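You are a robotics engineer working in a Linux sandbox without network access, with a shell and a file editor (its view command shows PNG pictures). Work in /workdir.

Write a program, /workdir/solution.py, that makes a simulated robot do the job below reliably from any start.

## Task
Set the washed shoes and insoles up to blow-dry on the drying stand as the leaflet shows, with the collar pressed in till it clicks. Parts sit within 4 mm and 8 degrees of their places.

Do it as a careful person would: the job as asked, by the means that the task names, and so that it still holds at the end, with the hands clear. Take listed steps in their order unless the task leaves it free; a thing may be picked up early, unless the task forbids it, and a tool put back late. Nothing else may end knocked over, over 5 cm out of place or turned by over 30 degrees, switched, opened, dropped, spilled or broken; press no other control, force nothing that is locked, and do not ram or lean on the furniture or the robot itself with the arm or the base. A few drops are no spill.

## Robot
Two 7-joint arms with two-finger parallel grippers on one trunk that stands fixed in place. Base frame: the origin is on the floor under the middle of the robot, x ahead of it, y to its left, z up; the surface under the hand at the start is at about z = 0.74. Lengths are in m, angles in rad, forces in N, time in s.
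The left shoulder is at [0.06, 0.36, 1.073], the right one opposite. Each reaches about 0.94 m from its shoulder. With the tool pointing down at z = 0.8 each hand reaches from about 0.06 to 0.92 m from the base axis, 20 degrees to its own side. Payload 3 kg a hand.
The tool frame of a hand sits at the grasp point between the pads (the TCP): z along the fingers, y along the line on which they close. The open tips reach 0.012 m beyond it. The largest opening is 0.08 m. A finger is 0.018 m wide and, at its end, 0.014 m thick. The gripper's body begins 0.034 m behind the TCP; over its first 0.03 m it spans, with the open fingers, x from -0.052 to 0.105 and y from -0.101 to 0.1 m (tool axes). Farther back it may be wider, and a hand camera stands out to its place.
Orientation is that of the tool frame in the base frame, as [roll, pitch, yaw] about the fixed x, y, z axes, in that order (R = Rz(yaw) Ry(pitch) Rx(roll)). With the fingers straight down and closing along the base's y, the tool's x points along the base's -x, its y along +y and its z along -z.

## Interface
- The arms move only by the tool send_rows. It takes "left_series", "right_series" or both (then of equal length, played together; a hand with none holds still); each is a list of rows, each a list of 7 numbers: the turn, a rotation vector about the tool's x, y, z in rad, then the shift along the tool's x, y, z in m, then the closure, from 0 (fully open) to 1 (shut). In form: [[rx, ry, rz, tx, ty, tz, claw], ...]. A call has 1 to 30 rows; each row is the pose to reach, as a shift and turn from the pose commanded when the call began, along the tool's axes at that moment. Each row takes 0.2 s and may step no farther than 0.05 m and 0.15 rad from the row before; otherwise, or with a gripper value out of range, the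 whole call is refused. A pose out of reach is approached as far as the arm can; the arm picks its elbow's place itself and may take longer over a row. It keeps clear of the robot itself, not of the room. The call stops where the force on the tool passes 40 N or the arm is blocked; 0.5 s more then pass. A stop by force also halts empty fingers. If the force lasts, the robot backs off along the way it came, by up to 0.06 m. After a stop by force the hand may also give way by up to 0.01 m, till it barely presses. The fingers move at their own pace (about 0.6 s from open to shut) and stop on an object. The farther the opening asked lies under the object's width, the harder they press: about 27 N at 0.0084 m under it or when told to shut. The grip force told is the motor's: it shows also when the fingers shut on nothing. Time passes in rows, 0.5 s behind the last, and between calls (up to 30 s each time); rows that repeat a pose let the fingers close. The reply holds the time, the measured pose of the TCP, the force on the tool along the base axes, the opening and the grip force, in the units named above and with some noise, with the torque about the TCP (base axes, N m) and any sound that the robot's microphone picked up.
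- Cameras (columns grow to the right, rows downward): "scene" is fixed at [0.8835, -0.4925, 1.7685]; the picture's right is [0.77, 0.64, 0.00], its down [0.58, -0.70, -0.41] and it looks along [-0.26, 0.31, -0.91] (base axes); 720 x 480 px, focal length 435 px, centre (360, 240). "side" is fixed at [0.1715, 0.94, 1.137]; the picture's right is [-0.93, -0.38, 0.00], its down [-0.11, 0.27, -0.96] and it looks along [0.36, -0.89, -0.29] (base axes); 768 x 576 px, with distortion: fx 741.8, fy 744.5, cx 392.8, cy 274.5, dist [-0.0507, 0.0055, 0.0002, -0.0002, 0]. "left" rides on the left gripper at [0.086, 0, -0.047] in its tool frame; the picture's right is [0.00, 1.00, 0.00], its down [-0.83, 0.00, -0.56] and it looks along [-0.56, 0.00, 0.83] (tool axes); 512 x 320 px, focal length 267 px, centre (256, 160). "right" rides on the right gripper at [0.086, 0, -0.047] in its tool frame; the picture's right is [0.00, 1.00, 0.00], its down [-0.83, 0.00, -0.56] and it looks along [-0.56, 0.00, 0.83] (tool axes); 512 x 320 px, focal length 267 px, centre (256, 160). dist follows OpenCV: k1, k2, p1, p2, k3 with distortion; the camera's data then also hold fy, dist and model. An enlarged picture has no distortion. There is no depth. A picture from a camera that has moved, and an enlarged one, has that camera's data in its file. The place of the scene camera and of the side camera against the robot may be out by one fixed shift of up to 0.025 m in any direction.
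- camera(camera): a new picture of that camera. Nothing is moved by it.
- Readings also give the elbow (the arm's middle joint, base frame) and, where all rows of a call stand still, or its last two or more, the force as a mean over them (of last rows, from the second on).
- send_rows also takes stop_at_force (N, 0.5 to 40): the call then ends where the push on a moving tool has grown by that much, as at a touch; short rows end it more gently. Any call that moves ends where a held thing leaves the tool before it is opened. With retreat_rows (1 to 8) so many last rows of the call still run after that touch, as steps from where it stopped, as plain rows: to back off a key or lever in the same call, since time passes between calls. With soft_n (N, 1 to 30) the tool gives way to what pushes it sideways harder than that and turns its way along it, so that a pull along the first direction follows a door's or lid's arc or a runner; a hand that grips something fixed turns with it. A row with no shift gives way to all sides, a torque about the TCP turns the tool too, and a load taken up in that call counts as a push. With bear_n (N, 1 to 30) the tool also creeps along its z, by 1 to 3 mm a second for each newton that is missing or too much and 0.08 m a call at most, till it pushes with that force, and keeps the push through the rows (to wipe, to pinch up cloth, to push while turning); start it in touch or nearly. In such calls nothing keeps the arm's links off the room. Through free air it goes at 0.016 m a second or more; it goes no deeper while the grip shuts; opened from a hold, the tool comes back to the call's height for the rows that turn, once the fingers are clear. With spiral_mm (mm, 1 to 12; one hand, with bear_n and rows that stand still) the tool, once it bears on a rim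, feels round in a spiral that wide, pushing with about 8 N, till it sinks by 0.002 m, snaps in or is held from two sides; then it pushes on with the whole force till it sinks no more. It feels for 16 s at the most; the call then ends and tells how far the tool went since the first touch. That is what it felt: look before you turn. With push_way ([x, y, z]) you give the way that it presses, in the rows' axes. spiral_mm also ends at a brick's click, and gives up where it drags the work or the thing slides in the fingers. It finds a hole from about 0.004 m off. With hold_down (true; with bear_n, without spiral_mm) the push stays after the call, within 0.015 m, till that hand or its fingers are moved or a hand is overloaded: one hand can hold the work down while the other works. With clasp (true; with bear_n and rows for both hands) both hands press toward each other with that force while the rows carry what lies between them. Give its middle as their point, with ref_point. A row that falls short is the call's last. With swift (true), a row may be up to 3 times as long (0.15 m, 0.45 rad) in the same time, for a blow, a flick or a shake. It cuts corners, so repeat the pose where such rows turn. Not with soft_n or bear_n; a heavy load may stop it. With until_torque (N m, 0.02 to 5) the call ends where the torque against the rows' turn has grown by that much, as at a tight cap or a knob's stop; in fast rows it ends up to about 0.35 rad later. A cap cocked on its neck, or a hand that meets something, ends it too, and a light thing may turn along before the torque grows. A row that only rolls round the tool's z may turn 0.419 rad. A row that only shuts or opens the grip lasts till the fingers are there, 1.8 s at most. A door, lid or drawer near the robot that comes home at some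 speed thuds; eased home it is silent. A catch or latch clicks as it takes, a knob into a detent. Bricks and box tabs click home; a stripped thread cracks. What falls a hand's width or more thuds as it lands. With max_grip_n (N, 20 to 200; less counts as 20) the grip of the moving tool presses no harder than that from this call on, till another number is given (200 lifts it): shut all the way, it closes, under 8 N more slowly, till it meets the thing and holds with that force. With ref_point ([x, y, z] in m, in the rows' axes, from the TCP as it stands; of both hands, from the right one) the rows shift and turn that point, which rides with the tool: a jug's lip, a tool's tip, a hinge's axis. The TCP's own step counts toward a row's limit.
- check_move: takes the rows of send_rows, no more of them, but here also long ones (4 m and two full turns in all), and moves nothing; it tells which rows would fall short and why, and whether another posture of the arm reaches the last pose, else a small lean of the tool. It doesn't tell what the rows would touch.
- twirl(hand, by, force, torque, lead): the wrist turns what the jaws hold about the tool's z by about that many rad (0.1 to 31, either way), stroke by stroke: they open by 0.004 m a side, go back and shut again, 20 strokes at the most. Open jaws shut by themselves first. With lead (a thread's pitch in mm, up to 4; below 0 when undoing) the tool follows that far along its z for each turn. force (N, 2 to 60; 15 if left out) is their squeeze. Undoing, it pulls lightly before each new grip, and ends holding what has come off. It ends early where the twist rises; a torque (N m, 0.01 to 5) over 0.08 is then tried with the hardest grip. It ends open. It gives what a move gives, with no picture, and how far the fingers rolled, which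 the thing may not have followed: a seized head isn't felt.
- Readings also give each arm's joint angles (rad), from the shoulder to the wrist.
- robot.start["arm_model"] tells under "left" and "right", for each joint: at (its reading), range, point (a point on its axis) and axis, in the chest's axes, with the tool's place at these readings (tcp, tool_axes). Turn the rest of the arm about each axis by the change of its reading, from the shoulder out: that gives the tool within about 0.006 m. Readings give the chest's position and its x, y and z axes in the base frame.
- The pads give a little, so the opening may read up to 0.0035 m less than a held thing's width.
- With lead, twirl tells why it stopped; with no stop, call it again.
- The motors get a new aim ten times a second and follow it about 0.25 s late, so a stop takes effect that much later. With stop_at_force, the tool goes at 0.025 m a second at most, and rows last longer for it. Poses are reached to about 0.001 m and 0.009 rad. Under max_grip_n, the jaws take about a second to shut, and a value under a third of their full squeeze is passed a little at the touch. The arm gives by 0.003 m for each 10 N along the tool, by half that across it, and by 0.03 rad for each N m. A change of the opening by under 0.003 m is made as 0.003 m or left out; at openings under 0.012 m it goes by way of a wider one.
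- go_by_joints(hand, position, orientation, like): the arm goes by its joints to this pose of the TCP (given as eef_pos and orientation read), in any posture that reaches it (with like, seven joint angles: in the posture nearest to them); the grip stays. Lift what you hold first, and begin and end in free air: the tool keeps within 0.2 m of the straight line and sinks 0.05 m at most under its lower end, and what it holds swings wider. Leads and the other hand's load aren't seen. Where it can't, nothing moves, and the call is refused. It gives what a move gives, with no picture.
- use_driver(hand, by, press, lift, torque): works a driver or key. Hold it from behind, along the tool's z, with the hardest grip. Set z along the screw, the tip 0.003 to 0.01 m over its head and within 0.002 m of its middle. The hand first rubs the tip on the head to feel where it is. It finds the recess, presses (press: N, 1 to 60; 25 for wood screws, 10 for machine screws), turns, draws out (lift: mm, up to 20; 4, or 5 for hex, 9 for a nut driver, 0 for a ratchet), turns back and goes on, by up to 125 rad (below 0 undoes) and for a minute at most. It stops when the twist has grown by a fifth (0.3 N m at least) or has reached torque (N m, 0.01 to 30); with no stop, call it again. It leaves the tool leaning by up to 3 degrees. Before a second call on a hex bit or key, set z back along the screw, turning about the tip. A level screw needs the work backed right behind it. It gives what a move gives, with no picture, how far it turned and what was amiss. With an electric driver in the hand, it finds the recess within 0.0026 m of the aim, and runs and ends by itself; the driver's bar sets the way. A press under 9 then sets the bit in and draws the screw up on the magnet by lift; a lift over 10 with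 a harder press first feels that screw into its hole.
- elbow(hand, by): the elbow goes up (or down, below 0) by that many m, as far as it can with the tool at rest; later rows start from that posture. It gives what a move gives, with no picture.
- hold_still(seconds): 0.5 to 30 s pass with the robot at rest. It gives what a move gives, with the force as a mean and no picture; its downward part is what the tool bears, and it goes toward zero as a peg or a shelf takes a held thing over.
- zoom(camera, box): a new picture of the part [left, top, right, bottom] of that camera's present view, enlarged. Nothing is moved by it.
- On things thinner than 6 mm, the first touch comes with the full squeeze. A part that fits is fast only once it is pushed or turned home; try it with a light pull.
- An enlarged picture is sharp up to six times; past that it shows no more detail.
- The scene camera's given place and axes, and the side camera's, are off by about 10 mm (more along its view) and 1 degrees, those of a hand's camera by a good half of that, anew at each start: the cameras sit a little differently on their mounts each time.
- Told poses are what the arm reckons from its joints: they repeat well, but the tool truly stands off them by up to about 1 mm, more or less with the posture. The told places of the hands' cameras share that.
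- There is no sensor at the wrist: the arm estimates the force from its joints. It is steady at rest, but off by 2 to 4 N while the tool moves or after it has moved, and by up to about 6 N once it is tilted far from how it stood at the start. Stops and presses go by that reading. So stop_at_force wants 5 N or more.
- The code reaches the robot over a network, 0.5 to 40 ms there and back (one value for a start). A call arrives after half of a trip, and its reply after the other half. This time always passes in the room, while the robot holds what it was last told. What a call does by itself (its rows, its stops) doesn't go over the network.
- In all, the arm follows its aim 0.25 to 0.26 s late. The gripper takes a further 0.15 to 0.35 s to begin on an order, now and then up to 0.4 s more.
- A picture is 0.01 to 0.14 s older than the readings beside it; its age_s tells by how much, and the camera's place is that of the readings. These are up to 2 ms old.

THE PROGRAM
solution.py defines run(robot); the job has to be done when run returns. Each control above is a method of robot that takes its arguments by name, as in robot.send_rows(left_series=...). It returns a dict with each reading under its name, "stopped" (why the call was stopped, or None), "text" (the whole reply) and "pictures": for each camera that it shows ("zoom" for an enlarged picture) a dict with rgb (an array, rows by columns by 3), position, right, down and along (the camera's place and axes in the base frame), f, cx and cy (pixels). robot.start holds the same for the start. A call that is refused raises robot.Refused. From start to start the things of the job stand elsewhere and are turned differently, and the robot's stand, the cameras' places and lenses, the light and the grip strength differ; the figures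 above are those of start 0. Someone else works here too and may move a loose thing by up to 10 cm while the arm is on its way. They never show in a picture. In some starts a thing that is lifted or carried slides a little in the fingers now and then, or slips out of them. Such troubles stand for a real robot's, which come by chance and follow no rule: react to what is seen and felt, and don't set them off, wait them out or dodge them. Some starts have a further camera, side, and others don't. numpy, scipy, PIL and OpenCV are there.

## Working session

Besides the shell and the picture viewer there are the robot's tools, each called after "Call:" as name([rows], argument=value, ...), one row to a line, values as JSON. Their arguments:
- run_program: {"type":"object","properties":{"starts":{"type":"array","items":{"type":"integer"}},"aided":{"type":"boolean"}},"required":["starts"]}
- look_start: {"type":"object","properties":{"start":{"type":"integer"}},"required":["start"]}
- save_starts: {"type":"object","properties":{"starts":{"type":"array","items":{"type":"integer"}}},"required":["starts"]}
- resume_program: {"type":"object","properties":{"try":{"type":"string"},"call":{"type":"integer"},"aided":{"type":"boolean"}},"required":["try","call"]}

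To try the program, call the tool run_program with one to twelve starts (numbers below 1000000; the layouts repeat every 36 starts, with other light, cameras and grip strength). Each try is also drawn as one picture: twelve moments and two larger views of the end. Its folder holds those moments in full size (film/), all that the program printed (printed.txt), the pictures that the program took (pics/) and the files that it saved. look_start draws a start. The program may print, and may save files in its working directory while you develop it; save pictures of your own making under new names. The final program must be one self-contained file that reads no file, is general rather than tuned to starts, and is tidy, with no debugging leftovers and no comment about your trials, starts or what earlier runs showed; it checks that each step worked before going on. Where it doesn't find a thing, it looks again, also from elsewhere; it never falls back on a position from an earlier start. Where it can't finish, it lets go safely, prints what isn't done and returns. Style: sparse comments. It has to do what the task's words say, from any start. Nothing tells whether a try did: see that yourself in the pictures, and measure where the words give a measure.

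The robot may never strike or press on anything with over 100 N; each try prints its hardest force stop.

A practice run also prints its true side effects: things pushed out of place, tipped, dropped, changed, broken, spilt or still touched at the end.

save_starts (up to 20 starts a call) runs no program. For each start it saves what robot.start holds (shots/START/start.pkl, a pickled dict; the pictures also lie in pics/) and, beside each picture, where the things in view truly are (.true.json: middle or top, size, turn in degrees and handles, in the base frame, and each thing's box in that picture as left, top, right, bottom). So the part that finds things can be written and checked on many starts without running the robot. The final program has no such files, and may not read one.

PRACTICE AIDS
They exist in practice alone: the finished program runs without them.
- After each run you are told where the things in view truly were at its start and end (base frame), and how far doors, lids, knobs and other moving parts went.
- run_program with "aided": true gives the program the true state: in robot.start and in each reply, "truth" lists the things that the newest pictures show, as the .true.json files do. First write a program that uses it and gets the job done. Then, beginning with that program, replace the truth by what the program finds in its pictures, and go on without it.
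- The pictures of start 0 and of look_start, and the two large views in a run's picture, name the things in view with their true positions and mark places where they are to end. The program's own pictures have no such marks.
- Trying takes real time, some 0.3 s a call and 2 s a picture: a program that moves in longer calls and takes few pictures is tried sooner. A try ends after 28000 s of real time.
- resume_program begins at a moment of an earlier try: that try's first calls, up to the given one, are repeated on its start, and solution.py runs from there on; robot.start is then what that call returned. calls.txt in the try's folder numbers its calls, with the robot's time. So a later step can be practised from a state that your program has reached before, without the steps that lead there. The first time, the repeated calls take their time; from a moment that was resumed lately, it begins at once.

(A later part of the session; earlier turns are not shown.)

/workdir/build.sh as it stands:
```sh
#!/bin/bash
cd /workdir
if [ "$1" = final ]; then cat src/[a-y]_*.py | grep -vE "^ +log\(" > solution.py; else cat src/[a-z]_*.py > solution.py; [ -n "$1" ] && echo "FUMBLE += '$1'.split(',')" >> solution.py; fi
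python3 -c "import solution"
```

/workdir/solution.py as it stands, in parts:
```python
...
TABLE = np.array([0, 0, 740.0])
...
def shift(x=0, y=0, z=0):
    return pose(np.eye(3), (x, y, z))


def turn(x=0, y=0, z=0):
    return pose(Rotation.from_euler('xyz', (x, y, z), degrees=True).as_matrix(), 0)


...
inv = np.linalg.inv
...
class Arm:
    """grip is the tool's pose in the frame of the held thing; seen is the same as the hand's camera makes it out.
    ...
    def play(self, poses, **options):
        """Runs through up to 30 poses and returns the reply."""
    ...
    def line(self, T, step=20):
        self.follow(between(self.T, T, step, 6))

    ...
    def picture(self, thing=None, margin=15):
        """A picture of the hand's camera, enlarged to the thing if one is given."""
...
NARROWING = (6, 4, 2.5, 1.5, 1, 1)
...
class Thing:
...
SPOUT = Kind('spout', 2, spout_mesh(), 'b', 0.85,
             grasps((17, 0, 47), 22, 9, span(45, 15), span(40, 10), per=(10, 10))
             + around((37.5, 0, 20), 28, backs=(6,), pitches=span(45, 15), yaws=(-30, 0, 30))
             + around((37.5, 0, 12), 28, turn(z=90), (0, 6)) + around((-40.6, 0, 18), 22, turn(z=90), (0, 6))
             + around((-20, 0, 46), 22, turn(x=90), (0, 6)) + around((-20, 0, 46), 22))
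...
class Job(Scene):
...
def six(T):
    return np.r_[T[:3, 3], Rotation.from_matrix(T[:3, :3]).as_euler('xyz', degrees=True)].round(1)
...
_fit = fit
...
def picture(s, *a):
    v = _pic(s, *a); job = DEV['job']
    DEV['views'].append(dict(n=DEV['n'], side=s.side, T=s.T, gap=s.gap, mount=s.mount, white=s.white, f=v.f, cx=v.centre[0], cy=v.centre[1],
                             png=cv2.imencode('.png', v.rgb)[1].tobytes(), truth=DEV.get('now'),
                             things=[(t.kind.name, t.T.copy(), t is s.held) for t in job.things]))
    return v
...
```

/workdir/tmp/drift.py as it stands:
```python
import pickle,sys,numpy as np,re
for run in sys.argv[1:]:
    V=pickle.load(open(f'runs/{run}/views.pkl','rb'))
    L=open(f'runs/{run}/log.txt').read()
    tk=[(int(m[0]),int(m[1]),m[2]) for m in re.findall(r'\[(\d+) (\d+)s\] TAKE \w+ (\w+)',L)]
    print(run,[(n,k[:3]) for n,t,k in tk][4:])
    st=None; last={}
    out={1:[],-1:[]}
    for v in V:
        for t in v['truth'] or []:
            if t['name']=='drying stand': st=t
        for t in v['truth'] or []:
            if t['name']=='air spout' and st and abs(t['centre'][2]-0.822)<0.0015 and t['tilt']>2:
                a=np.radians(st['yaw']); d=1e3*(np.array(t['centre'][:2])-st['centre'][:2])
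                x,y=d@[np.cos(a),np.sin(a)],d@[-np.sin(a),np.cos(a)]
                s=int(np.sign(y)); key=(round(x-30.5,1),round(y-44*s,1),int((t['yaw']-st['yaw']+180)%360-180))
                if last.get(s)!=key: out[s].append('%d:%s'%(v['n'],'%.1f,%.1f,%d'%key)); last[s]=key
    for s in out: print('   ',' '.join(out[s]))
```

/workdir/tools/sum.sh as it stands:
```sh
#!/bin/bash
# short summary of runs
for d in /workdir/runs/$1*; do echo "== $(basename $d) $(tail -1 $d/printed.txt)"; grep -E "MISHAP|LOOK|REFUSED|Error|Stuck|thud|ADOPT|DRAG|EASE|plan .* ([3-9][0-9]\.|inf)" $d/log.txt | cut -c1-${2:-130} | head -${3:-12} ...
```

Call:
run_program(starts=[109,110,112,113,114,115,116,117,118,119,120,122], aided=true)

```text
start 109: the program ran to its end; ended at 788 s after 552 calls; force stops 0; side effects: none; picture: runs/052_start109/film.png
truly, at the start (base frame, m): drying stand middle [0.676, -0.044, 0.761], turned -94.0 degrees; washed green shoe middle [0.443, 0.276, 0.774], turned 86.0 degrees; washed insole middle [0.764, 0.294, 0.782], turned -93.0 degrees; pipe joiner middle [0.627, -0.291, 0.771], turned 7.0 degrees; air spout middle [0.588, -0.534, 0.768], turned -28.0 degrees; washed green shoe middle [0.639, 0.277, 0.774], turned -63.0 degrees; washed insole middle [0.804, 0.291, 0.782], turned -93.0 degrees; pipe joiner middle [0.45, -0.31, 0.771], turned 118.0 degrees; air spout middle [0.467, -0.065, 0.768], turned 178.0 degrees; scent cartridge middle [0.538, -0.296, 0.751], turned 53.0 degrees; travel hair dryer middle [0.765, -0.454, 0.761], turned 96.0 degrees; dryer collar middle [0.591, -0.429, 0.76], turned -85.0 degrees; wooden dryer holder middle [0.738, -0.29, 0.758], turned -90.0 degrees; wooden insole holder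 middle [0.785, 0.293, 0.76], turned -93.0 degrees; leaflet middle [0.917, -0.04, 0.873], turned -90.0 degrees
truly, at the end (base frame, m): drying stand middle [0.676, -0.044, 0.761], turned -94.0 degrees; washed green shoe middle [0.636, 0.019, 0.786], turned -94.0 degrees; washed insole middle [0.576, 0.021, 0.784], turned -94.0 degrees; pipe joiner middle [0.717, -0.114, 0.789], turned 30.0 degrees; air spout middle [0.632, -0.069, 0.822], turned -95.0 degrees; washed green shoe middle [0.724, 0.012, 0.786], turned -93.0 degrees; washed insole middle [0.781, 0.009, 0.784], turned -94.0 degrees; pipe joiner middle [0.629, -0.108, 0.789], turned 129.0 degrees; air spout middle [0.72, -0.074, 0.822], turned -95.0 degrees; scent cartridge middle [0.668, -0.176, 0.769], turned 87.0 degrees; travel hair dryer middle [0.666, -0.219, 0.855], turned -94.0 degrees; dryer collar middle [0.668, -0.175, 0.794], turned -48.0 degrees
All parts are in place.
sho 1.2/0/0 sho 0.8/1/0 ins 2.2/0/5 ins 1.2/0/3 joi 2.1/0/2 joi 2.0/0/3 spo 4.4/-1/4 spo 4.9/-1/4 car 0.7/1/0 col 1.2/0/0 dry 1.6/0/1
real 615 robot 788 calls 551 q3 0.89

start 110: the program ran to its end; ended at 823 s after 603 calls; force stops 0; side effects: none; picture: runs/052_start110/film.png
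truly, at the start (base frame, m): drying stand middle [0.727, -0.035, 0.761], turned -91.0 degrees; washed green shoe middle [0.507, 0.276, 0.774], turned -135.0 degrees; washed insole middle [0.816, 0.253, 0.782], turned -89.0 degrees; pipe joiner middle [0.454, -0.32, 0.771], turned -40.0 degrees; air spout middle [0.638, -0.35, 0.768], turned 144.0 degrees; washed green shoe middle [0.697, 0.286, 0.774], turned -69.0 degrees; washed insole middle [0.856, 0.254, 0.782], turned -89.0 degrees; pipe joiner middle [0.542, 0.038, 0.771], turned 123.0 degrees; air spout middle [0.887, -0.465, 0.768], turned 172.0 degrees; scent cartridge middle [0.638, -0.456, 0.751], turned -72.0 degrees; travel hair dryer middle [0.847, -0.333, 0.817], turned -82.0 degrees; dryer collar middle [0.516, -0.164, 0.76], turned -56.0 degrees
truly, at the end (base frame, m): drying stand middle [0.727, -0.035, 0.761], turned -91.0 degrees; washed green shoe middle [0.684, 0.026, 0.786], turned -91.0 degrees; washed insole middle [0.828, 0.025, 0.784], turned -91.0 degrees; pipe joiner middle [0.771, -0.103, 0.789], turned -28.0 degrees; air spout middle [0.772, -0.063, 0.822], turned -92.0 degrees; washed green shoe middle [0.772, 0.025, 0.786], turned -90.0 degrees; washed insole middle [0.625, 0.025, 0.784], turned -91.0 degrees; pipe joiner middle [0.683, -0.101, 0.789], turned 122.0 degrees; air spout middle [0.683, -0.062, 0.822], turned -90.0 degrees; scent cartridge middle [0.726, -0.167, 0.769], turned 89.0 degrees; travel hair dryer middle [0.726, -0.211, 0.855], turned -90.0 degrees; dryer collar middle [0.726, -0.167, 0.794], turned -50.0 degrees
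All parts are in place.
sho 0.9/0/0 sho 0.9/1/0 ins 2.2/0/3 ins 2.2/0/5 joi 1.5/0/2 joi 1.0/0/2 spo 3.7/1/4 spo 4.0/-1/4 car 0.9/0/0 col 0.8/0/0 dry 2.3/1/2
real 645 robot 823 calls 602 q3 0.68

start 112: the program ran to its end; ended at 974 s after 715 calls; force stops 0; side effects: none; picture: runs/052_start112/film.png
truly, at the start (base frame, m): drying stand middle [0.749, -0.039, 0.761], turned -81.0 degrees; washed green shoe middle [0.601, 0.28, 0.774], turned 116.0 degrees; washed insole middle [0.822, 0.296, 0.782], turned -91.0 degrees; pipe joiner middle [0.551, -0.071, 0.771], turned -138.0 degrees; air spout middle [0.654, -0.336, 0.768], turned -71.0 degrees; washed green shoe middle [0.75, 0.288, 0.774], turned -84.0 degrees; washed insole middle [0.862, 0.295, 0.782], turned -91.0 degrees; pipe joiner middle [0.55, -0.387, 0.771], turned 38.0 degrees; air spout middle [0.736, -0.327, 0.768], turned -112.0 degrees; scent cartridge middle [0.436, -0.193, 0.751], turned 66.0 degrees; travel hair dryer middle [0.903, -0.373, 0.761], turned 73.0 degrees; dryer collar middle [0.755, -0.499, 0.76], turned -135.0 degrees; wooden dryer holder middle [0.838, -0.29, 0.758], turned -90.0 degrees
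truly, at the end (base frame, m): drying stand middle [0.749, -0.039, 0.761], turned -81.0 degrees; washed green shoe middle [0.697, 0.014, 0.786], turned -81.0 degrees; washed insole middle [0.839, 0.036, 0.784], turned -81.0 degrees; pipe joiner middle [0.804, -0.099, 0.789], turned -137.0 degrees; air spout middle [0.798, -0.059, 0.822], turned -83.0 degrees; washed green shoe middle [0.782, 0.027, 0.786], turned -81.0 degrees; washed insole middle [0.637, 0.004, 0.784], turned -81.0 degrees; pipe joiner middle [0.717, -0.112, 0.789], turned 65.0 degrees; air spout middle [0.711, -0.073, 0.822], turned -81.0 degrees; scent cartridge middle [0.77, -0.17, 0.769], turned 99.0 degrees; travel hair dryer middle [0.777, -0.213, 0.855], turned -81.0 degrees; dryer collar middle [0.77, -0.169, 0.794], turned -135.0 degrees
All parts are in place.
sho 1.6/0/0 sho 1.3/0/0 ins 1.6/0/5 ins 1.8/0/5 joi 1.7/0/3 joi 1.3/0/3 spo 4.2/0/4 spo 4.5/-2/4 car 0.8/0/0 col 1.0/0/0 dry 1.8/0/2
real 714 robot 974 calls 714 q3 0.69

start 113: the program ran to its end; ended at 867 s after 694 calls; force stops 0; side effects: none; picture: runs/052_start113/film.png
truly, at the start (base frame, m): drying stand middle [0.733, 0.126, 0.761], turned -89.0 degrees; washed green shoe middle [0.466, 0.356, 0.774], turned 3.0 degrees; washed insole middle [0.827, 0.415, 0.782], turned -88.0 degrees; pipe joiner middle [0.643, -0.151, 0.771], turned 50.0 degrees; air spout middle [0.783, -0.276, 0.768], turned 114.0 degrees; washed green shoe middle [0.718, 0.459, 0.774], turned -95.0 degrees; washed insole middle [0.867, 0.416, 0.782], turned -88.0 degrees; pipe joiner middle [0.648, -0.268, 0.771], turned -163.0 degrees; air spout middle [0.749, -0.113, 0.768], turned -89.0 degrees; scent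 cartridge middle [0.572, -0.117, 0.751], turned -109.0 degrees; travel hair dryer middle [0.975, -0.281, 0.762], turned -34.0 degrees; dryer collar middle [0.566, -0.322, 0.76], turned -137.0 degrees; wooden dryer holder middle [0.838, -0.14, 0.758], turned -90.0 degrees
truly, at the end (base frame, m): drying stand middle [0.733, 0.126, 0.761], turned -89.0 degrees; washed green shoe middle [0.777, 0.187, 0.786], turned -88.0 degrees; washed insole middle [0.836, 0.187, 0.784], turned -89.0 degrees; pipe joiner middle [0.778, 0.059, 0.789], turned 59.0 degrees; air spout middle [0.692, 0.097, 0.822], turned -92.0 degrees; washed green shoe middle [0.689, 0.184, 0.786], turned -89.0 degrees; washed insole middle [0.629, 0.184, 0.784], turned -89.0 degrees; pipe joiner middle [0.69, 0.058, 0.789], turned -143.0 degrees; air spout middle [0.78, 0.098, 0.822], turned -91.0 degrees; scent cartridge middle [0.736, -0.007, 0.769], turned -89.0 degrees; travel hair dryer middle [0.735, -0.051, 0.855], turned -90.0 degrees; dryer collar middle [0.735, -0.006, 0.794], turned -117.0 degrees
All parts are in place.
sho 1.0/0/0 sho 1.3/1/0 ins 1.4/0/5 ins 1.6/0/4 joi 1.0/0/2 joi 0.7/0/2 spo 4.2/-3/4 spo 4.0/-2/4 car 1.0/0/0 col 0.4/0/0 dry 2.5/-1/2
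real 661 robot 867 calls 693 q3 0.68

start 114: the program ran to its end; ended at 1069 s after 829 calls; force stops 0; side effects: none; picture: runs/052_start114/film.png
truly, at the start (base frame, m): drying stand middle [0.788, 0.128, 0.761], turned -90.0 degrees; washed green shoe middle [0.615, 0.445, 0.774], turned 117.0 degrees; washed insole middle [0.844, 0.431, 0.782], turned -93.0 degrees; pipe joiner middle [0.701, -0.4, 0.771], turned -39.0 degrees; air spout middle [0.629, -0.154, 0.768], turned 37.0 degrees; washed green shoe middle [0.755, 0.417, 0.774], turned -97.0 degrees; washed insole middle [0.884, 0.43, 0.782], turned -93.0 degrees; pipe joiner middle [0.498, -0.044, 0.771], turned -168.0 degrees; air spout middle [0.789, -0.318, 0.768], turned -76.0 degrees; scent cartridge middle [0.588, -0.271, 0.751], turned 68.0 degrees; travel hair dryer middle [0.774, -0.106, 0.762], turned 14.0 degrees; dryer collar middle [0.705, -0.27, 0.76], turned -88.0 degrees; wooden dryer holder middle [0.816, -0.137, 0.758], turned -86.0 degrees
truly, at the end (base frame, m): drying stand middle [0.788, 0.129, 0.761], turned -90.0 degrees; washed green shoe middle [0.832, 0.188, 0.786], turned -90.0 degrees; washed insole middle [0.888, 0.189, 0.784], turned -90.0 degrees; pipe joiner middle [0.744, 0.061, 0.789], turned 11.0 degrees; air spout middle [0.833, 0.1, 0.822], turned -91.0 degrees; washed green shoe middle [0.745, 0.187, 0.786], turned -89.0 degrees; washed insole middle [0.684, 0.188, 0.784], turned -90.0 degrees; pipe joiner middle [0.832, 0.061, 0.789], turned -114.0 degrees; air spout middle [0.744, 0.101, 0.822], turned -91.0 degrees; scent cartridge middle [0.788, -0.004, 0.769], turned 90.0 degrees; travel hair dryer middle [0.788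, -0.048, 0.855], turned -89.0 degrees; dryer collar middle [0.787, -0.003, 0.794], turned -59.0 degrees
All parts are in place.
sho 2.0/1/0 sho 0.7/0/0 ins 2.0/0/5 ins 2.3/0/5 joi 0.3/0/3 joi 0.3/0/2 spo 3.6/-1/4 spo 3.2/-1/4 car 1.0/0/0 col 0.7/0/0 dry 2.5/1/3
real 770 robot 1069 calls 828 q3 0.61

start 115: the program ran to its end; ended at 992 s after 718 calls; force stops 0; side effects: none; picture: runs/052_start115/film.png
truly, at the start (base frame, m): drying stand middle [0.753, 0.018, 0.761], turned -91.0 degrees; washed green shoe middle [0.477, 0.273, 0.774], turned 11.0 degrees; washed insole middle [0.869, 0.341, 0.782], turned -85.0 degrees; pipe joiner middle [0.691, -0.467, 0.771], turned 16.0 degrees; air spout middle [0.7, -0.256, 0.768], turned -118.0 degrees; washed green shoe middle [0.674, 0.375, 0.774], turned 54.0 degrees; washed insole middle [0.909, 0.345, 0.782], turned -85.0 degrees; pipe joiner middle [0.56, -0.288, 0.771], turned 100.0 degrees; air spout middle [0.702, -0.346, 0.768], turned -177.0 degrees; scent cartridge middle [0.853, -0.436, 0.751], turned 152.0 degrees; travel hair dryer middle [0.842, -0.312, 0.761], turned 37.0 degrees; dryer collar middle [0.461, -0.159, 0.76], turned -56.0 degrees
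truly, at the end (base frame, m): drying stand middle [0.753, 0.018, 0.761], turned -91.0 degrees; washed green shoe middle [0.798, 0.077, 0.786], turned -92.0 degrees; washed insole middle [0.854, 0.074, 0.784], turned -91.0 degrees; pipe joiner middle [0.795, -0.05, 0.789], turned 77.0 degrees; air spout middle [0.796, -0.011, 0.822], turned -92.0 degrees; washed green shoe middle [0.711, 0.077, 0.786], turned -91.0 degrees; washed insole middle [0.65, 0.081, 0.784], turned -91.0 degrees; pipe joiner middle [0.707, -0.048, 0.789], turned 112.0 degrees; air spout middle [0.708, -0.009, 0.822], turned -91.0 degrees; travel hair dryer middle [0.748, -0.158, 0.855], turned -92.0 degrees; dryer collar middle [0.749, -0.114, 0.794], turned -54.0 degrees
All parts are in place.
sho 1.6/0/0 sho 0.9/-1/0 ins 1.9/0/5 ins 3.1/0/5 joi 1.2/0/2 joi 1.3/0/3 spo 3.7/0/4 spo 3.7/-1/4 car 0.5/-1/0 col 0.7/0/0 dry 1.6/-1/2
real 736 robot 992 calls 717 q3 0.84

start 116: the program ran to its end; ended at 944 s after 714 calls; force stops 0; side effects: none; picture: runs/052_start116/film.png
truly, at the start (base frame, m): drying stand middle [0.554, 0.13, 0.761], turned -179.0 degrees; washed green shoe middle [0.357, 0.423, 0.774], turned 146.0 degrees; washed insole middle [0.73, 0.396, 0.782], turned -86.0 degrees; pipe joiner middle [0.509, -0.111, 0.771], turned 98.0 degrees; air spout middle [0.451, -0.227, 0.768], turned -11.0 degrees; washed green shoe middle [0.642, 0.39, 0.774], turned -92.0 degrees; washed insole middle [0.77, 0.398, 0.782], turned -86.0 degrees; pipe joiner middle [0.403, -0.12, 0.771], turned 88.0 degrees; air spout middle [0.588, -0.103, 0.768], turned -55.0 degrees; scent cartridge middle [0.56, -0.239, 0.751], turned -124.0 degrees; travel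 hair dryer middle [0.731, -0.196, 0.817], turned -102.0 degrees; dryer collar middle [0.673, -0.371, 0.76], turned -40.0 degrees; wooden dryer holder middle [0.74, -0.152, 0.758], turned -102.0 degrees; leaflet middle [0.913, 0.064, 0.873], turned -89.0 degrees; wooden insole holder middle [0.752, 0.397, 0.76], turned -86.0 degrees
truly, at the end (base frame, m): drying stand middle [0.554, 0.13, 0.761], turned -179.0 degrees; washed green shoe middle [0.614, 0.175, 0.786], turned -178.0 degrees; washed insole middle [0.614, 0.235, 0.784], turned -179.0 degrees; pipe joiner middle [0.488, 0.085, 0.789], turned 148.0 degrees; air spout middle [0.525, 0.173, 0.822], turned -180.0 degrees; washed green shoe middle [0.614, 0.088, 0.786], turned -179.0 degrees; washed insole middle [0.618, 0.027, 0.784], turned -179.0 degrees; pipe joiner middle [0.486, 0.173, 0.789], turned 131.0 degrees; air spout middle [0.528, 0.086, 0.822], turned -179.0 degrees; scent cartridge middle [0.423, 0.127, 0.769], turned 1.0 degrees; travel hair dryer middle [0.378, 0.127, 0.855], turned -179.0 degrees; dryer collar middle [0.422, 0.127, 0.794], turned 11.0 degrees
All parts are in place.
sho 1.4/1/0 sho 1.1/0/0 ins 2.2/0/5 ins 2.4/0/5 joi 1.0/0/2 joi 0.8/0/3 spo 3.4/-1/4 spo 4.0/0/4 car 0.7/0/0 col 0.4/0/0 dry 2.3/0/2
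real 650 robot 944 calls 713 q3 0.56

start 117: the program ran to its end; ended at 888 s after 658 calls; force stops 0; side effects: none; picture: runs/052_start117/film.png
truly, at the start (base frame, m): drying stand middle [0.623, 0.01, 0.761], turned -90.0 degrees; washed green shoe middle [0.513, 0.317, 0.774], turned -99.0 degrees; washed insole middle [0.72, 0.304, 0.782], turned -90.0 degrees; pipe joiner middle [0.744, -0.432, 0.771], turned 26.0 degrees; air spout middle [0.644, -0.254, 0.768], turned 92.0 degrees; washed green shoe middle [0.854, 0.365, 0.774], turned 97.0 degrees; washed insole middle [0.76, 0.303, 0.782], turned -90.0 degrees; pipe joiner middle [0.466, 0.051, 0.771], turned -46.0 degrees; air spout middle [0.434, -0.227, 0.768], turned -82.0 degrees; scent cartridge middle [0.59, -0.424, 0.751], turned 175.0 degrees; travel hair dryer middle [0.733, -0.319, 0.783], turned 127.0 degrees; dryer collar middle [0.518, -0.322, 0.76], turned 58.0 degrees; wooden insole holder middle [0.742, 0.304, 0.76], turned -90.0 degrees; leaflet middle [0.916, 0.015, 0.873], turned -87.0 degrees
truly, at the end (base frame, m): drying stand middle [0.623, 0.01, 0.761], turned -90.0 degrees; washed green shoe middle [0.667, 0.07, 0.786], turned -89.0 degrees; washed insole middle [0.519, 0.067, 0.784], turned -90.0 degrees; pipe joiner middle [0.667, -0.057, 0.789], turned 57.0 degrees; air spout middle [0.579, -0.018, 0.822], turned -89.0 degrees; washed green shoe middle [0.58, 0.07, 0.786], turned -90.0 degrees; washed insole middle [0.727, 0.072, 0.784], turned -90.0 degrees; pipe joiner middle [0.579, -0.057, 0.789], turned -84.0 degrees; air spout middle [0.667, -0.017, 0.822], turned -90.0 degrees; scent cartridge middle [0.623, -0.122, 0.769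], turned -90.0 degrees; travel hair dryer middle [0.623, -0.166, 0.855], turned -90.0 degrees; dryer collar middle [0.623, -0.122, 0.794], turned 77.0 degrees
All parts are in place.
sho 1.9/0/0 sho 0.9/1/0 ins 2.9/0/5 ins 2.7/0/5 joi 1.5/0/2 joi 1.1/0/2 spo 3.9/1/4 spo 4.3/0/4 car 0.5/0/0 col 0.5/0/0 dry 1.5/0/2
real 626 robot 888 calls 657 q3 0.72

start 118: the program ran to its end; ended at 1160 s after 821 calls; force stops 0; side effects: none; picture: runs/052_start118/film.png
truly, at the start (base frame, m): drying stand middle [0.677, -0.017, 0.761], turned 15.0 degrees; washed green shoe middle [0.728, 0.471, 0.774], turned 154.0 degrees; washed insole middle [0.866, 0.314, 0.782], turned -92.0 degrees; pipe joiner middle [0.518, -0.289, 0.771], turned 103.0 degrees; air spout middle [0.594, -0.438, 0.768], turned 71.0 degrees; washed green shoe middle [0.682, 0.261, 0.774], turned 120.0 degrees; washed insole middle [0.906, 0.313, 0.782], turned -92.0 degrees; pipe joiner middle [0.562, -0.241, 0.771], turned -177.0 degrees; air spout middle [0.714, -0.242, 0.768], turned 31.0 degrees; scent cartridge middle [0.685, -0.326, 0.751], turned -97.0 degrees; travel hair dryer middle [0.875, -0.323, 0.761], turned 12.0 degrees; dryer collar middle [0.812, -0.489, 0.76], turned 121.0 degrees
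truly, at the end (base frame, m): drying stand middle [0.676, -0.014, 0.761], turned 15.0 degrees; washed green shoe middle [0.629, -0.073, 0.786], turned 16.0 degrees; washed insole middle [0.643, -0.13, 0.784], turned 15.0 degrees; pipe joiner middle [0.729, 0.045, 0.789], turned 116.0 degrees; air spout middle [0.691, 0.035, 0.822], turned 15.0 degrees; washed green shoe middle [0.607, 0.012, 0.786], turned 14.0 degrees; washed insole middle [0.591, 0.071, 0.784], turned 15.0 degrees; pipe joiner middle [0.752, -0.039, 0.789], turned -176.0 degrees; air spout middle [0.714, -0.05, 0.822], turned 15.0 degrees; scent cartridge middle [0.804, 0.02, 0.769], turned -165.0 degrees; travel hair dryer middle [0.846, 0.031, 0.855], turned 15.0 degrees; dryer collar middle [0.803, 0.02, 0.794], turned -127.0 degrees
All parts are in place.
sho 1.2/1/0 sho 1.1/-1/0 ins 1.6/0/5 ins 1.9/0/5 joi 1.0/0/3 joi 1.5/0/3 spo 3.7/0/4 spo 4.1/0/4 car 0.8/0/0 col 0.8/0/0 dry 1.7/0/2
real 791 robot 1160 calls 820 q3 0.82

start 119: the program ran to its end; ended at 997 s after 794 calls; force stops 0; side effects: none; picture: runs/052_start119/film.png
truly, at the start (base frame, m): drying stand middle [0.551, 0.076, 0.761], turned -7.0 degrees; washed green shoe middle [0.536, 0.378, 0.774], turned -126.0 degrees; washed insole middle [0.817, 0.401, 0.782], turned -90.0 degrees; pipe joiner middle [0.751, -0.331, 0.771], turned -120.0 degrees; air spout middle [0.806, 0.023, 0.768], turned -134.0 degrees; washed green shoe middle [0.733, 0.333, 0.774], turned -79.0 degrees; washed insole middle [0.857, 0.4, 0.782], turned -90.0 degrees; pipe joiner middle [0.537, -0.233, 0.771], turned -144.0 degrees; air spout middle [0.525, -0.127, 0.768], turned -176.0 degrees; scent cartridge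 middle [0.639, -0.166, 0.751], turned -171.0 degrees; travel hair dryer middle [0.85, -0.172, 0.817], turned -87.0 degrees; dryer collar middle [0.736, -0.189, 0.76], turned -158.0 degrees; wooden insole holder middle [0.839, 0.401, 0.76], turned -90.0 degrees; wooden dryer holder middle [0.847, -0.127, 0.758], turned -87.0 degrees
truly, at the end (base frame, m): drying stand middle [0.551, 0.076, 0.761], turned -7.0 degrees; washed green shoe middle [0.497, 0.126, 0.786], turned -6.0 degrees; washed insole middle [0.503, 0.186, 0.784], turned -7.0 degrees; pipe joiner middle [0.613, 0.024, 0.789], turned -108.0 degrees; air spout middle [0.573, 0.028, 0.822], turned -5.0 degrees; washed green shoe middle [0.486, 0.04, 0.786], turned -6.0 degrees; washed insole middle [0.479, -0.021, 0.784], turned -7.0 degrees; pipe joiner middle [0.623, 0.111, 0.789], turned -85.0 degrees; air spout middle [0.583, 0.115, 0.822], turned -6.0 degrees; scent cartridge middle [0.682, 0.06, 0.769], turned 174.0 degrees; travel hair dryer middle [0.726, 0.056, 0.855], turned -6.0 degrees; dryer collar middle [0.682, 0.061, 0.794], turned -51.0 degrees
All parts are in place.
sho 1.2/1/0 sho 0.8/1/0 ins 2.4/0/5 ins 1.6/0/5 joi 0.8/0/3 joi 1.2/0/3 spo 4.1/2/4 spo 4.2/1/4 car 1.2/1/0 col 0.2/0/0 dry 1.9/1/2
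real 691 robot 998 calls 793 q3 0.59

start 120: the program ran to its end; ended at 690 s after 514 calls; force stops 0; side effects: none; picture: runs/052_start120/film.png
truly, at the start (base frame, m): drying stand middle [0.765, 0.013, 0.761], turned -85.0 degrees; washed green shoe middle [0.459, 0.228, 0.774], turned -28.0 degrees; washed insole middle [0.814, 0.31, 0.782], turned -90.0 degrees; pipe joiner middle [0.574, 0.115, 0.771], turned -91.0 degrees; air spout middle [0.592, -0.325, 0.768], turned -48.0 degrees; washed green shoe middle [0.643, 0.312, 0.774], turned -89.0 degrees; washed insole middle [0.854, 0.309, 0.782], turned -90.0 degrees; pipe joiner middle [0.63, -0.233, 0.771], turned 101.0 degrees; air spout middle [0.487, -0.419, 0.768], turned -57.0 degrees; scent cartridge middle [0.749, -0.208, 0.751], turned -77.0 degrees; travel hair dryer middle [0.532, -0.104, 0.761], turned -150.0 degrees; dryer collar middle [0.728, -0.367, 0.76], turned 41.0 degrees; wooden insole holder middle [0.835, 0.31, 0.76], turned -90.0 degrees; wooden dryer holder middle [0.838, -0.24, 0.758], turned -90.0 degrees
truly, at the end (base frame, m): drying stand middle [0.766, 0.013, 0.761], turned -85.0 degrees; washed green shoe middle [0.717, 0.07, 0.786], turned -85.0 degrees; washed insole middle [0.861, 0.081, 0.784], turned -85.0 degrees; pipe joiner middle [0.815, -0.05, 0.789], turned -105.0 degrees; air spout middle [0.812, -0.011, 0.822], turned -85.0 degrees; washed green shoe middle [0.805, 0.078, 0.786], turned -85.0 degrees; washed insole middle [0.657, 0.065, 0.784], turned -85.0 degrees; pipe joiner middle [0.728, -0.057, 0.789], turned 115.0 degrees; air spout middle [0.725, -0.018, 0.822], turned -87.0 degrees; scent cartridge middle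 [0.777, -0.119, 0.769], turned -85.0 degrees; travel hair dryer middle [0.782, -0.162, 0.855], turned -83.0 degrees; dryer collar middle [0.777, -0.118, 0.794], turned 77.0 degrees
All parts are in place.
sho 1.5/0/0 sho 2.1/0/0 ins 1.8/0/5 ins 2.0/0/3 joi 1.6/0/2 joi 1.2/0/2 spo 4.0/-2/4 spo 3.7/0/4 car 0.5/0/0 col 0.7/0/0 dry 2.1/2/2
real 564 robot 690 calls 513 q3 0.79

start 122: the program ran to its end; ended at 773 s after 583 calls; force stops 0; side effects: none; picture: runs/052_start122/film.png
truly, at the start (base frame, m): drying stand middle [0.563, -0.086, 0.761], turned -20.0 degrees; washed green shoe middle [0.494, 0.156, 0.774], turned 8.0 degrees; washed insole middle [0.721, 0.205, 0.782], turned -88.0 degrees; pipe joiner middle [0.61, -0.559, 0.771], turned -98.0 degrees; air spout middle [0.385, -0.525, 0.768], turned -176.0 degrees; washed green shoe middle [0.582, 0.318, 0.774], turned -44.0 degrees; washed insole middle [0.761, 0.207, 0.782], turned -88.0 degrees; pipe joiner middle [0.679, -0.451, 0.771], turned -70.0 degrees; air spout middle [0.643, -0.352, 0.768], turned -75.0 degrees; scent cartridge middle [0.428, -0.375, 0.751], turned -133.0 degrees; travel hair dryer middle [0.885, -0.452, 0.762], turned -63.0 degrees; dryer collar middle [0.554, -0.403, 0.76], turned 172.0 degrees; wooden insole holder middle [0.743, 0.206, 0.76], turned -88.0 degrees; wooden dryer holder middle [0.738, -0.34, 0.758], turned -90.0 degrees; leaflet middle [0.917, -0.082, 0.873], turned -88.0 degrees
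truly, at the end (base frame, m): drying stand middle [0.564, -0.086, 0.761], turned -20.0 degrees; washed green shoe middle [0.492, -0.106, 0.786], turned -20.0 degrees; washed insole middle [0.471, -0.163, 0.784], turned -20.0 degrees; pipe joiner middle [0.642, -0.068, 0.789], turned -32.0 degrees; air spout middle [0.575, -0.138, 0.822], turned -20.0 degrees; washed green shoe middle [0.523, -0.025, 0.786], turned -21.0 degrees; washed insole middle [0.541, 0.033, 0.784], turned -20.0 degrees; pipe joiner middle [0.612, -0.151, 0.789], turned -41.0 degrees; air spout middle [0.605, -0.053, 0.822], turned -22.0 degrees; scent cartridge middle [0.686, -0.133, 0.769], turned 159.0 degrees; travel hair dryer middle [0.729, -0.148, 0.855], turned -20.0 degrees; dryer collar middle [0.687, -0.132, 0.794], turned -161.0 degrees; wooden dryer holder middle [0.738, -0.34, 0.758], turned -90.0 degrees
All parts are in place.
sho 1.3/0/0 sho 0.9/-1/0 ins 2.0/0/5 ins 2.9/0/5 joi 0.6/0/2 joi 1.1/0/3 spo 3.5/0/4 spo 4.5/-2/4 car 2.2/-1/0 col 0.9/0/0 dry 2.0/0/2
real 556 robot 773 calls 582 q3 0.69
```

```bash
cd /workdir; tools/sum.sh 052 100 10; cat runs/052_*/log.txt | grep -E 'TRUE (spout|joiner)' | sed 's/.*TRUE //; s/[][]//g' | awk '{n[$1]++; for(i=2;i<=4;i++){s[$1,i]+=$i; q[$1,i]+=$i*$i}} END{for(k in n){printf "%s", k; for(i=2;i<=4;i++){m=s[k,i]/n[k]; printf " %.2f+-%.2f", m, sqrt(q[k,i]/n[k]-m*m)}; print ""}}'
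```

```text
== 052_start109 real 615 robot 788 calls 551 q3 0.89
[92 137s] MISHAP the shoe is not where it was
[165 245s] plan insole 30.5 1 Stop
[444 618s] plan dryer 31.5 2 Stop
== 052_start110 real 645 robot 823 calls 602 q3 0.68
[124 166s] plan insole 33.1 1 Stop
[360 494s] plan spout 35.5 2 Stop
[379 522s] ADOPT
[438 591s] MISHAP the cartridge is not well between the fingers
== 052_start112 real 714 robot 974 calls 714 q3 0.69
[127 176s] plan insole 31.0 1 Stop
[383 496s] MISHAP the collar is not where it was
[418 546s] plan insole 35.8 1 Stop
[488 648s] plan dryer 46.0 3 Stop
== 052_start113 real 661 robot 867 calls 693 q3 0.68
[269 326s] MISHAP the right arm did not get there: out of reach
[532 640s] plan dryer 54.4 3 Stop
== 052_start114 real 770 robot 1069 calls 828 q3 0.61
[152 198s] plan insole 39.0 1 Stop
[376 480s] ADOPT
[527 657s] plan dryer 52.6 3 Stop
[554 706s] ADOPT
[567 721s] plan dryer 30.3 2 Stop
[608 770s] MISHAP no clear way for the left hand
== 052_start115 real 736 robot 992 calls 717 q3 0.84
[104 150s] MISHAP the shoe is not where it was
[196 268s] plan insole 38.0 1 Stop
[237 329s] plan insole 43.5 1 Stop
[439 583s] plan cartridge 33.6 1 Stop
[622 846s] MISHAP the spout has turned too far in the fingers
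[622 846s] plan spout 35.7 2 InHand
== 052_start116 real 650 robot 944 calls 713 q3 0.56
[90 122s] ADOPT
[99 138s] MISHAP the shoe slipped out of the fingers
[428 557s]   rows {} F [ 0.7 -1.2  0.4] gap 0.0 STOP stopped in row 5 (right hand): the held thing l
[428 557s] MISHAP the spout slipped out of the fingers
[461 603s] plan spout 42.8 1 Handover
[506 672s] ADOPT
== 052_start117 real 626 robot 888 calls 657 q3 0.72
[481 631s] plan dryer 49.9 3 Stop
== 052_start118 real 791 robot 1160 calls 820 q3 0.82
[67 105s] MISHAP the shoe is not where it was
[215 307s] plan insole 43.4 1 Stop
[230 330s] MISHAP the hand met something on its way to the insole
[263 381s] plan insole 47.8 1 Stop
[444 606s] plan cartridge 41.2 2 Stop
[552 749s] plan dryer 45.4 1 Handover
== 052_start119 real 691 robot 998 calls 793 q3 0.59
[121 151s] MISHAP the shoe slipped out of the fingers
[344 419s] ADOPT
[443 539s] ADOPT
[578 692s] ADOPT
[588 719s] MISHAP the collar is not where it was
[730 905s] ADOPT
[738 917s] ADOPT
== 052_start120 real 564 robot 690 calls 513 q3 0.79
[126 166s] plan insole 35.4 1 Stop
== 052_start122 real 556 robot 773 calls 582 q3 0.69
[439 548s] plan dryer 45.6 3 Stop
joiner -0.88+-0.46 0.20+-0.74 0.00+-0.00
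spout -2.80+-0.49 0.55+-1.10 -2.50+-0.00
```

```bash
cd /workdir; grep -E "TAKE|placed" runs/052_start122/log.txt | cut -c1-110 | sed -n 13,22p; ./py tmp/drift.py 052_start122; sed -n '362,372p' runs/052_start122/calls.txt | cut -c1-100
```

```text
[266 342s] TAKE right joiner grasp [ 0.  0. 53.  0.  0.  0.] opening 38 tool [ 678.5 -451.1   53.    -0.     0
[300 382s] placed [ 0.2 -0.4 -0.   0.   0.  90. ] [0.5 0. ] truth-est [-0.4  0.5 -0. ] tilt 0/0
[300 382s] TAKE right spout grasp [  17.    0.   47.    0.    0. -180.] opening 40 tool [ 647.9 -368.7   47.  
[334 421s] placed [-0.8  0.6  0.1 -0.  -0.  -0.4] [1.  0.4] truth-est [0.2 0.2 0.2] tilt 4/4
[334 421s] TAKE right spout grasp [ 17.   0.  47.  10.   0. 180.] opening 40 tool [ 368.4 -525.9   47.    10. 
[372 469s] placed [-0.2  1.   0.  -0.  -0.  -0.4] [1.1 0.4] truth-est [ 0.4 -0.4  0.1] tilt 4/4
[372 469s] TAKE right cartridge grasp [ 0.  0. 22.  0.  0.  0.] opening 21.8 tool [ 428.5 -375.1   22.     0. 
[405 508s] placed [-0.5 -0.4  0.  -0.  -0.   0. ] [0.6 0. ] truth-est [-0.8 -0.4 -0.3] tilt 0/0
[405 508s] TAKE right collar grasp [ 0.  0. 30.  0.  0.  0.] opening 74 tool [ 553.9 -403.1   30.     0.    -0
[439 548s] placed [-0.3 -0.7  0.  -0.  -0.  90. ] [0.7 0. ] truth-est [-0.9  0.7 -0. ] tilt 0/0
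052_start122 [(187, 'ins'), (232, 'joi'), (266, 'joi'), (300, 'spo'), (334, 'spo'), (372, 'car'), (405, 'col'), (439, 'dry'), (473, 'dry'), (522, 'dry')]
    333:-2.0,0.4,-1 438:-2.9,0.1,-2 516:-3.3,1.0,-2
    371:-1.8,0.2,-1 438:-2.7,-0.2,0 557:-2.4,-1.1,0
362 455.4 s send_rows
363 456.3 s send_rows
364 457.2 s send_rows
365 458.1 s send_rows
366 460.6 s send_rows
367 462.3 s send_rows
368 464.4 s send_rows
369 466.8 s send_rows
370 468.9 s send_rows
371 468.9 s camera
372 469.3 s zoom
```

```bash
cd /workdir; ./build.sh; cat >> solution.py <<'EOF'

def run(robot):
    arm = Arm(robot, 'right', []); arm.partner = Arm(robot, 'left', [])
    arm.line(shift(z=60) @ arm.T)
    r = robot.camera(camera='right')
    sp = [t for t in r['truth'] if 'spout' in t['name']]
    box = np.array([t['box'] for t in sp]); lo, hi = box[:, :2].min(0), box[:, 2:].max(0)
    half = max((hi - lo) / 2 / (1.6, 1)) * np.array([1.6, 1]) * 1.1; mid = (lo + hi) / 2
    box = np.r_[np.maximum(mid - half, 0), np.minimum(mid + half, (512, 320))].tolist()
    print(box)
    for k in range(14):
        r = robot.zoom(camera='right', box=box)
        print(round(r['time']), [(t['centre'], t['yaw'], t['tilt'], t['box']) for t in r['truth'] if 'spout' in t['name']], [(t['yaw'], t['tilt']) for t in r['truth'] if 'joiner' in t['name']])
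        robot.hold_still(seconds=30); robot.hold_still(seconds=30)
EOF
```

```text
(no output)
```

Call:
resume_program(try="052_start122", call=372, aided=true)

```text
start 122: the program crashed; ended at 471 s after 2 calls; force stops 0; side effects: none; picture: runs/053_start122/film.png
truly, at the start (base frame, m): drying stand middle [0.563, -0.086, 0.761], turned -20.0 degrees; washed green shoe middle [0.494, 0.156, 0.774], turned 8.0 degrees; washed insole middle [0.721, 0.205, 0.782], turned -88.0 degrees; pipe joiner middle [0.61, -0.559, 0.771], turned -98.0 degrees; air spout middle [0.385, -0.525, 0.768], turned -176.0 degrees; washed green shoe middle [0.582, 0.318, 0.774], turned -44.0 degrees; washed insole middle [0.761, 0.207, 0.782], turned -88.0 degrees; pipe joiner middle [0.679, -0.451, 0.771], turned -70.0 degrees; air spout middle [0.643, -0.352, 0.768], turned -75.0 degrees; scent cartridge middle [0.428, -0.375, 0.751], turned -133.0 degrees; travel hair dryer middle [0.885, -0.452, 0.762], turned -63.0 degrees; dryer collar middle [0.554, -0.403, 0.76], turned 172.0 degrees; wooden insole holder middle [0.743, 0.206, 0.76], turned -88.0 degrees; wooden dryer holder middle [0.738, -0.34, 0.758], turned -90.0 degrees; leaflet middle [0.917, -0.082, 0.873], turned -88.0 degrees
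truly, at the end (base frame, m): drying stand middle [0.563, -0.086, 0.761], turned -20.0 degrees; washed green shoe middle [0.492, -0.106, 0.786], turned -20.0 degrees; washed insole middle [0.471, -0.163, 0.784], turned -20.0 degrees; pipe joiner middle [0.642, -0.068, 0.789], turned -31.0 degrees; air spout middle [0.575, -0.137, 0.822], turned -21.0 degrees; washed green shoe middle [0.523, -0.025, 0.786], turned -21.0 degrees; washed insole middle [0.541, 0.033, 0.784], turned -20.0 degrees; pipe joiner middle [0.612, -0.151, 0.789], turned -41.0 degrees; air spout middle [0.605, -0.054, 0.822], turned -21.0 degrees; scent cartridge middle [0.428, -0.375, 0.751], turned -133.0 degrees; travel hair dryer middle [0.885, -0.452, 0.762], turned -63.0 degrees; dryer collar middle [0.554, -0.403, 0.76], turned 172.0 degrees; wooden dryer holder middle [0.738, -0.34, 0.758], turned -90.0 degrees; leaflet middle [0.917, -0.082, 0.873], turned -88.0 degrees; wooden insole holder middle [0.742, 0.206, 0.76], turned -88.0 degrees
Traceback (most recent call last):
  File "solution.py", line 2396, in run
    box = np.array([t['box'] for t in sp]); lo, hi = box[:, :2].min(0), box[:, 2:].max(0)
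                    ~^^^^^^^
KeyError: 'box'
```

```bash
cd /workdir; ./build.sh; cat >> solution.py <<'EOF'

def run(robot):
    job = Job(robot); arm = job.arms['right']
    arm.line(shift(z=60) @ arm.T)
    r = robot.camera(camera='right')
    sp = [t for t in r['truth'] if 'spout' in t['name']]
    things = [Thing(SPOUT, shift(*(1e3 * np.array(t['centre']) - TABLE)) @ turn(y=-4, z=t['yaw']) @ shift(*-SPOUT.mesh.centre)) for t in sp]
    first = None
    for k in range(12):
        out = []
        for th in things:
            for _ in range(2): q = _fit(th, [arm.picture(th)], [o for o in things if o is not th], NARROWING, (2, 2, 0.01, 0.03, 0.001, 0.05))
            out.append(th.T @ shift(*SPOUT.mesh.centre))
        first = first or out
        r = robot.camera(camera='right')
        print(round(r['time']), *[six(inv(a) @ b)[[0, 1, 3, 5]] for a, b in zip(first, out)], [t['yaw'] for t in r['truth'] if 'spout' in t['name'] or 'joiner' in t['name']])
        robot.hold_still(seconds=30); robot.hold_still(seconds=30)
EOF
```

```text
(no output)
```

Call:
resume_program(try="052_start122", call=372, aided=true)

```text
start 122: the program crashed; ended at 471 s after 7 calls; force stops 0; side effects: none; picture: runs/054_start122/film.png
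truly, at the start (base frame, m): drying stand middle [0.563, -0.086, 0.761], turned -20.0 degrees; washed green shoe middle [0.494, 0.156, 0.774], turned 8.0 degrees; washed insole middle [0.721, 0.205, 0.782], turned -88.0 degrees; pipe joiner middle [0.61, -0.559, 0.771], turned -98.0 degrees; air spout middle [0.385, -0.525, 0.768], turned -176.0 degrees; washed green shoe middle [0.582, 0.318, 0.774], turned -44.0 degrees; washed insole middle [0.761, 0.207, 0.782], turned -88.0 degrees; pipe joiner middle [0.679, -0.451, 0.771], turned -70.0 degrees; air spout middle [0.643, -0.352, 0.768], turned -75.0 degrees; scent cartridge middle [0.428, -0.375, 0.751], turned -133.0 degrees; travel hair dryer middle [0.885, -0.452, 0.762], turned -63.0 degrees; dryer collar middle [0.554, -0.403, 0.76], turned 172.0 degrees; wooden insole holder middle [0.743, 0.206, 0.76], turned -88.0 degrees; wooden dryer holder middle [0.738, -0.34, 0.758], turned -90.0 degrees; leaflet middle [0.917, -0.082, 0.873], turned -88.0 degrees
truly, at the end (base frame, m): drying stand middle [0.563, -0.086, 0.761], turned -20.0 degrees; washed green shoe middle [0.492, -0.106, 0.786], turned -20.0 degrees; washed insole middle [0.471, -0.163, 0.784], turned -20.0 degrees; pipe joiner middle [0.642, -0.068, 0.789], turned -31.0 degrees; air spout middle [0.575, -0.137, 0.822], turned -21.0 degrees; washed green shoe middle [0.523, -0.025, 0.786], turned -21.0 degrees; washed insole middle [0.541, 0.033, 0.784], turned -20.0 degrees; pipe joiner middle [0.612, -0.151, 0.789], turned -41.0 degrees; air spout middle [0.605, -0.054, 0.822], turned -21.0 degrees; scent cartridge middle [0.428, -0.375, 0.751], turned -133.0 degrees; travel hair dryer middle [0.885, -0.452, 0.762], turned -63.0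 degrees; dryer collar middle [0.554, -0.403, 0.76], turned 172.0 degrees; wooden dryer holder middle [0.738, -0.34, 0.758], turned -90.0 degrees; leaflet middle [0.917, -0.082, 0.873], turned -88.0 degrees; wooden insole holder middle [0.742, 0.206, 0.76], turned -88.0 degrees
Traceback (most recent call last):
  File "solution.py", line 2405, in run
    print(round(r['time']), *[six(inv(a) @ b)[[0, 1, 3, 5]] for a, b in zip(first, out)], [t['yaw'] for t in r['truth'] if 'spout' in t['name'] or 'joiner' in t['name']])
                ~^^^^^^^^
KeyError: 'time'
```

```bash
cd /workdir; sed -i "s/print(round(r\['time'\]), \*\[six/print(60 * k, *[six/" solution.py
```

```text
(no output)
```

Call:
resume_program(try="052_start122", call=372, aided=true)

```text
start 122: the program ran to its end; ended at 1204 s after 86 calls; force stops 0; side effects: none; picture: runs/055_start122/film.png
truly, at the start (base frame, m): drying stand middle [0.563, -0.086, 0.761], turned -20.0 degrees; washed green shoe middle [0.494, 0.156, 0.774], turned 8.0 degrees; washed insole middle [0.721, 0.205, 0.782], turned -88.0 degrees; pipe joiner middle [0.61, -0.559, 0.771], turned -98.0 degrees; air spout middle [0.385, -0.525, 0.768], turned -176.0 degrees; washed green shoe middle [0.582, 0.318, 0.774], turned -44.0 degrees; washed insole middle [0.761, 0.207, 0.782], turned -88.0 degrees; pipe joiner middle [0.679, -0.451, 0.771], turned -70.0 degrees; air spout middle [0.643, -0.352, 0.768], turned -75.0 degrees; scent cartridge middle [0.428, -0.375, 0.751], turned -133.0 degrees; travel hair dryer middle [0.885, -0.452, 0.762], turned -63.0 degrees; dryer collar middle [0.554, -0.403, 0.76], turned 172.0 degrees; wooden insole holder middle [0.743, 0.206, 0.76],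 turned -88.0 degrees; wooden dryer holder middle [0.738, -0.34, 0.758], turned -90.0 degrees; leaflet middle [0.917, -0.082, 0.873], turned -88.0 degrees
truly, at the end (base frame, m): drying stand middle [0.563, -0.086, 0.761], turned -20.0 degrees; washed green shoe middle [0.492, -0.106, 0.786], turned -20.0 degrees; washed insole middle [0.471, -0.163, 0.784], turned -20.0 degrees; pipe joiner middle [0.642, -0.068, 0.789], turned -31.0 degrees; air spout middle [0.575, -0.137, 0.822], turned -21.0 degrees; washed green shoe middle [0.523, -0.025, 0.786], turned -21.0 degrees; washed insole middle [0.541, 0.033, 0.784], turned -20.0 degrees; pipe joiner middle [0.612, -0.151, 0.789], turned -41.0 degrees; air spout middle [0.605, -0.054, 0.822], turned -21.0 degrees; scent cartridge middle [0.428, -0.375, 0.751], turned -133.0 degrees; travel hair dryer middle [0.885, -0.452, 0.762], turned -63.0 degrees; dryer collar middle [0.554, -0.403, 0.76], turned 172.0 degrees; wooden dryer holder middle [0.738, -0.34, 0.758], turned -90.0 degrees; leaflet middle [0.917, -0.082, 0.873], turned -88.0 degrees; wooden insole holder middle [0.742, 0.206, 0.76], turned -88.0 degrees
0 [ 0.  0. -0.  0.] [0. 0. 0. 0.] [-31.0, -21.0, -41.0, -21.0]
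60 [-0.8  1.6 -4.3  4.2] [0.4 1.8 0.4 3.9] [-31.0, -21.0, -41.0, -21.0]
120 [-1.5  2.6 -0.7  4.3] [ 0.2  3.1 -2.4  2.8] [-31.0, -21.0, -41.0, -21.0]
180 [-1.5  2.6 -0.8  4.3] [ 0.4  6.8 -2.4 -3.5] [-31.0, -21.0, -41.0, -21.0]
240 [-1.5  2.5 -0.9  4.3] [ 0.5  7.2 -1.1 -4. ] [-31.0, -21.0, -41.0, -21.0]
300 [-1.5  2.6 -1.   4.2] [ 0.5  7.2 -1.1 -4. ] [-31.0, -21.0, -41.0, -21.0]
360 [-1.5  2.6 -1.   4.3] [ 0.5  7.2 -1.  -4. ] [-31.0, -21.0, -41.0, -21.0]
420 [-1.5  2.6 -1.   4.3] [ 0.5  7.2 -1.  -4. ] [-31.0, -21.0, -41.0, -21.0]
480 [-1.5  2.6 -0.9  4.3] [ 0.4  7.2 -1.  -4. ] [-31.0, -21.0, -41.0, -21.0]
540 [-1.5  2.6 -1.1  4.3] [ 0.5  7.2 -1.1 -4. ] [-31.0, -21.0, -41.0, -21.0]
600 [-1.5  2.6 -0.9  4.3] [ 0.5  7.2 -1.  -4. ] [-31.0, -21.0, -41.0, -21.0]
660 [-1.5  2.5 -1.   4.3] [ 0.5  7.2 -1.  -4. ] [-31.0, -21.0, -41.0, -21.0]
```

```bash
cd /workdir; ./build.sh; cat >> solution.py <<'EOF'

def run(robot):
    job = Job(robot); arm = job.arms['right']
    arm.line(shift(z=60) @ arm.T); T = arm.T
    for k in range(8):
        r = robot.camera(camera='right')
        print(arm.play([T])['time'], [(t['yaw'], t['centre'][:2]) for t in r['truth'] if 'spout' in t['name'] or 'joiner' in t['name']])
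        for _ in range(12): arm.play([shift(z=2 * min(k, 29 - k)) @ T for k in range(30)])
EOF
```

```text
(no output)
```

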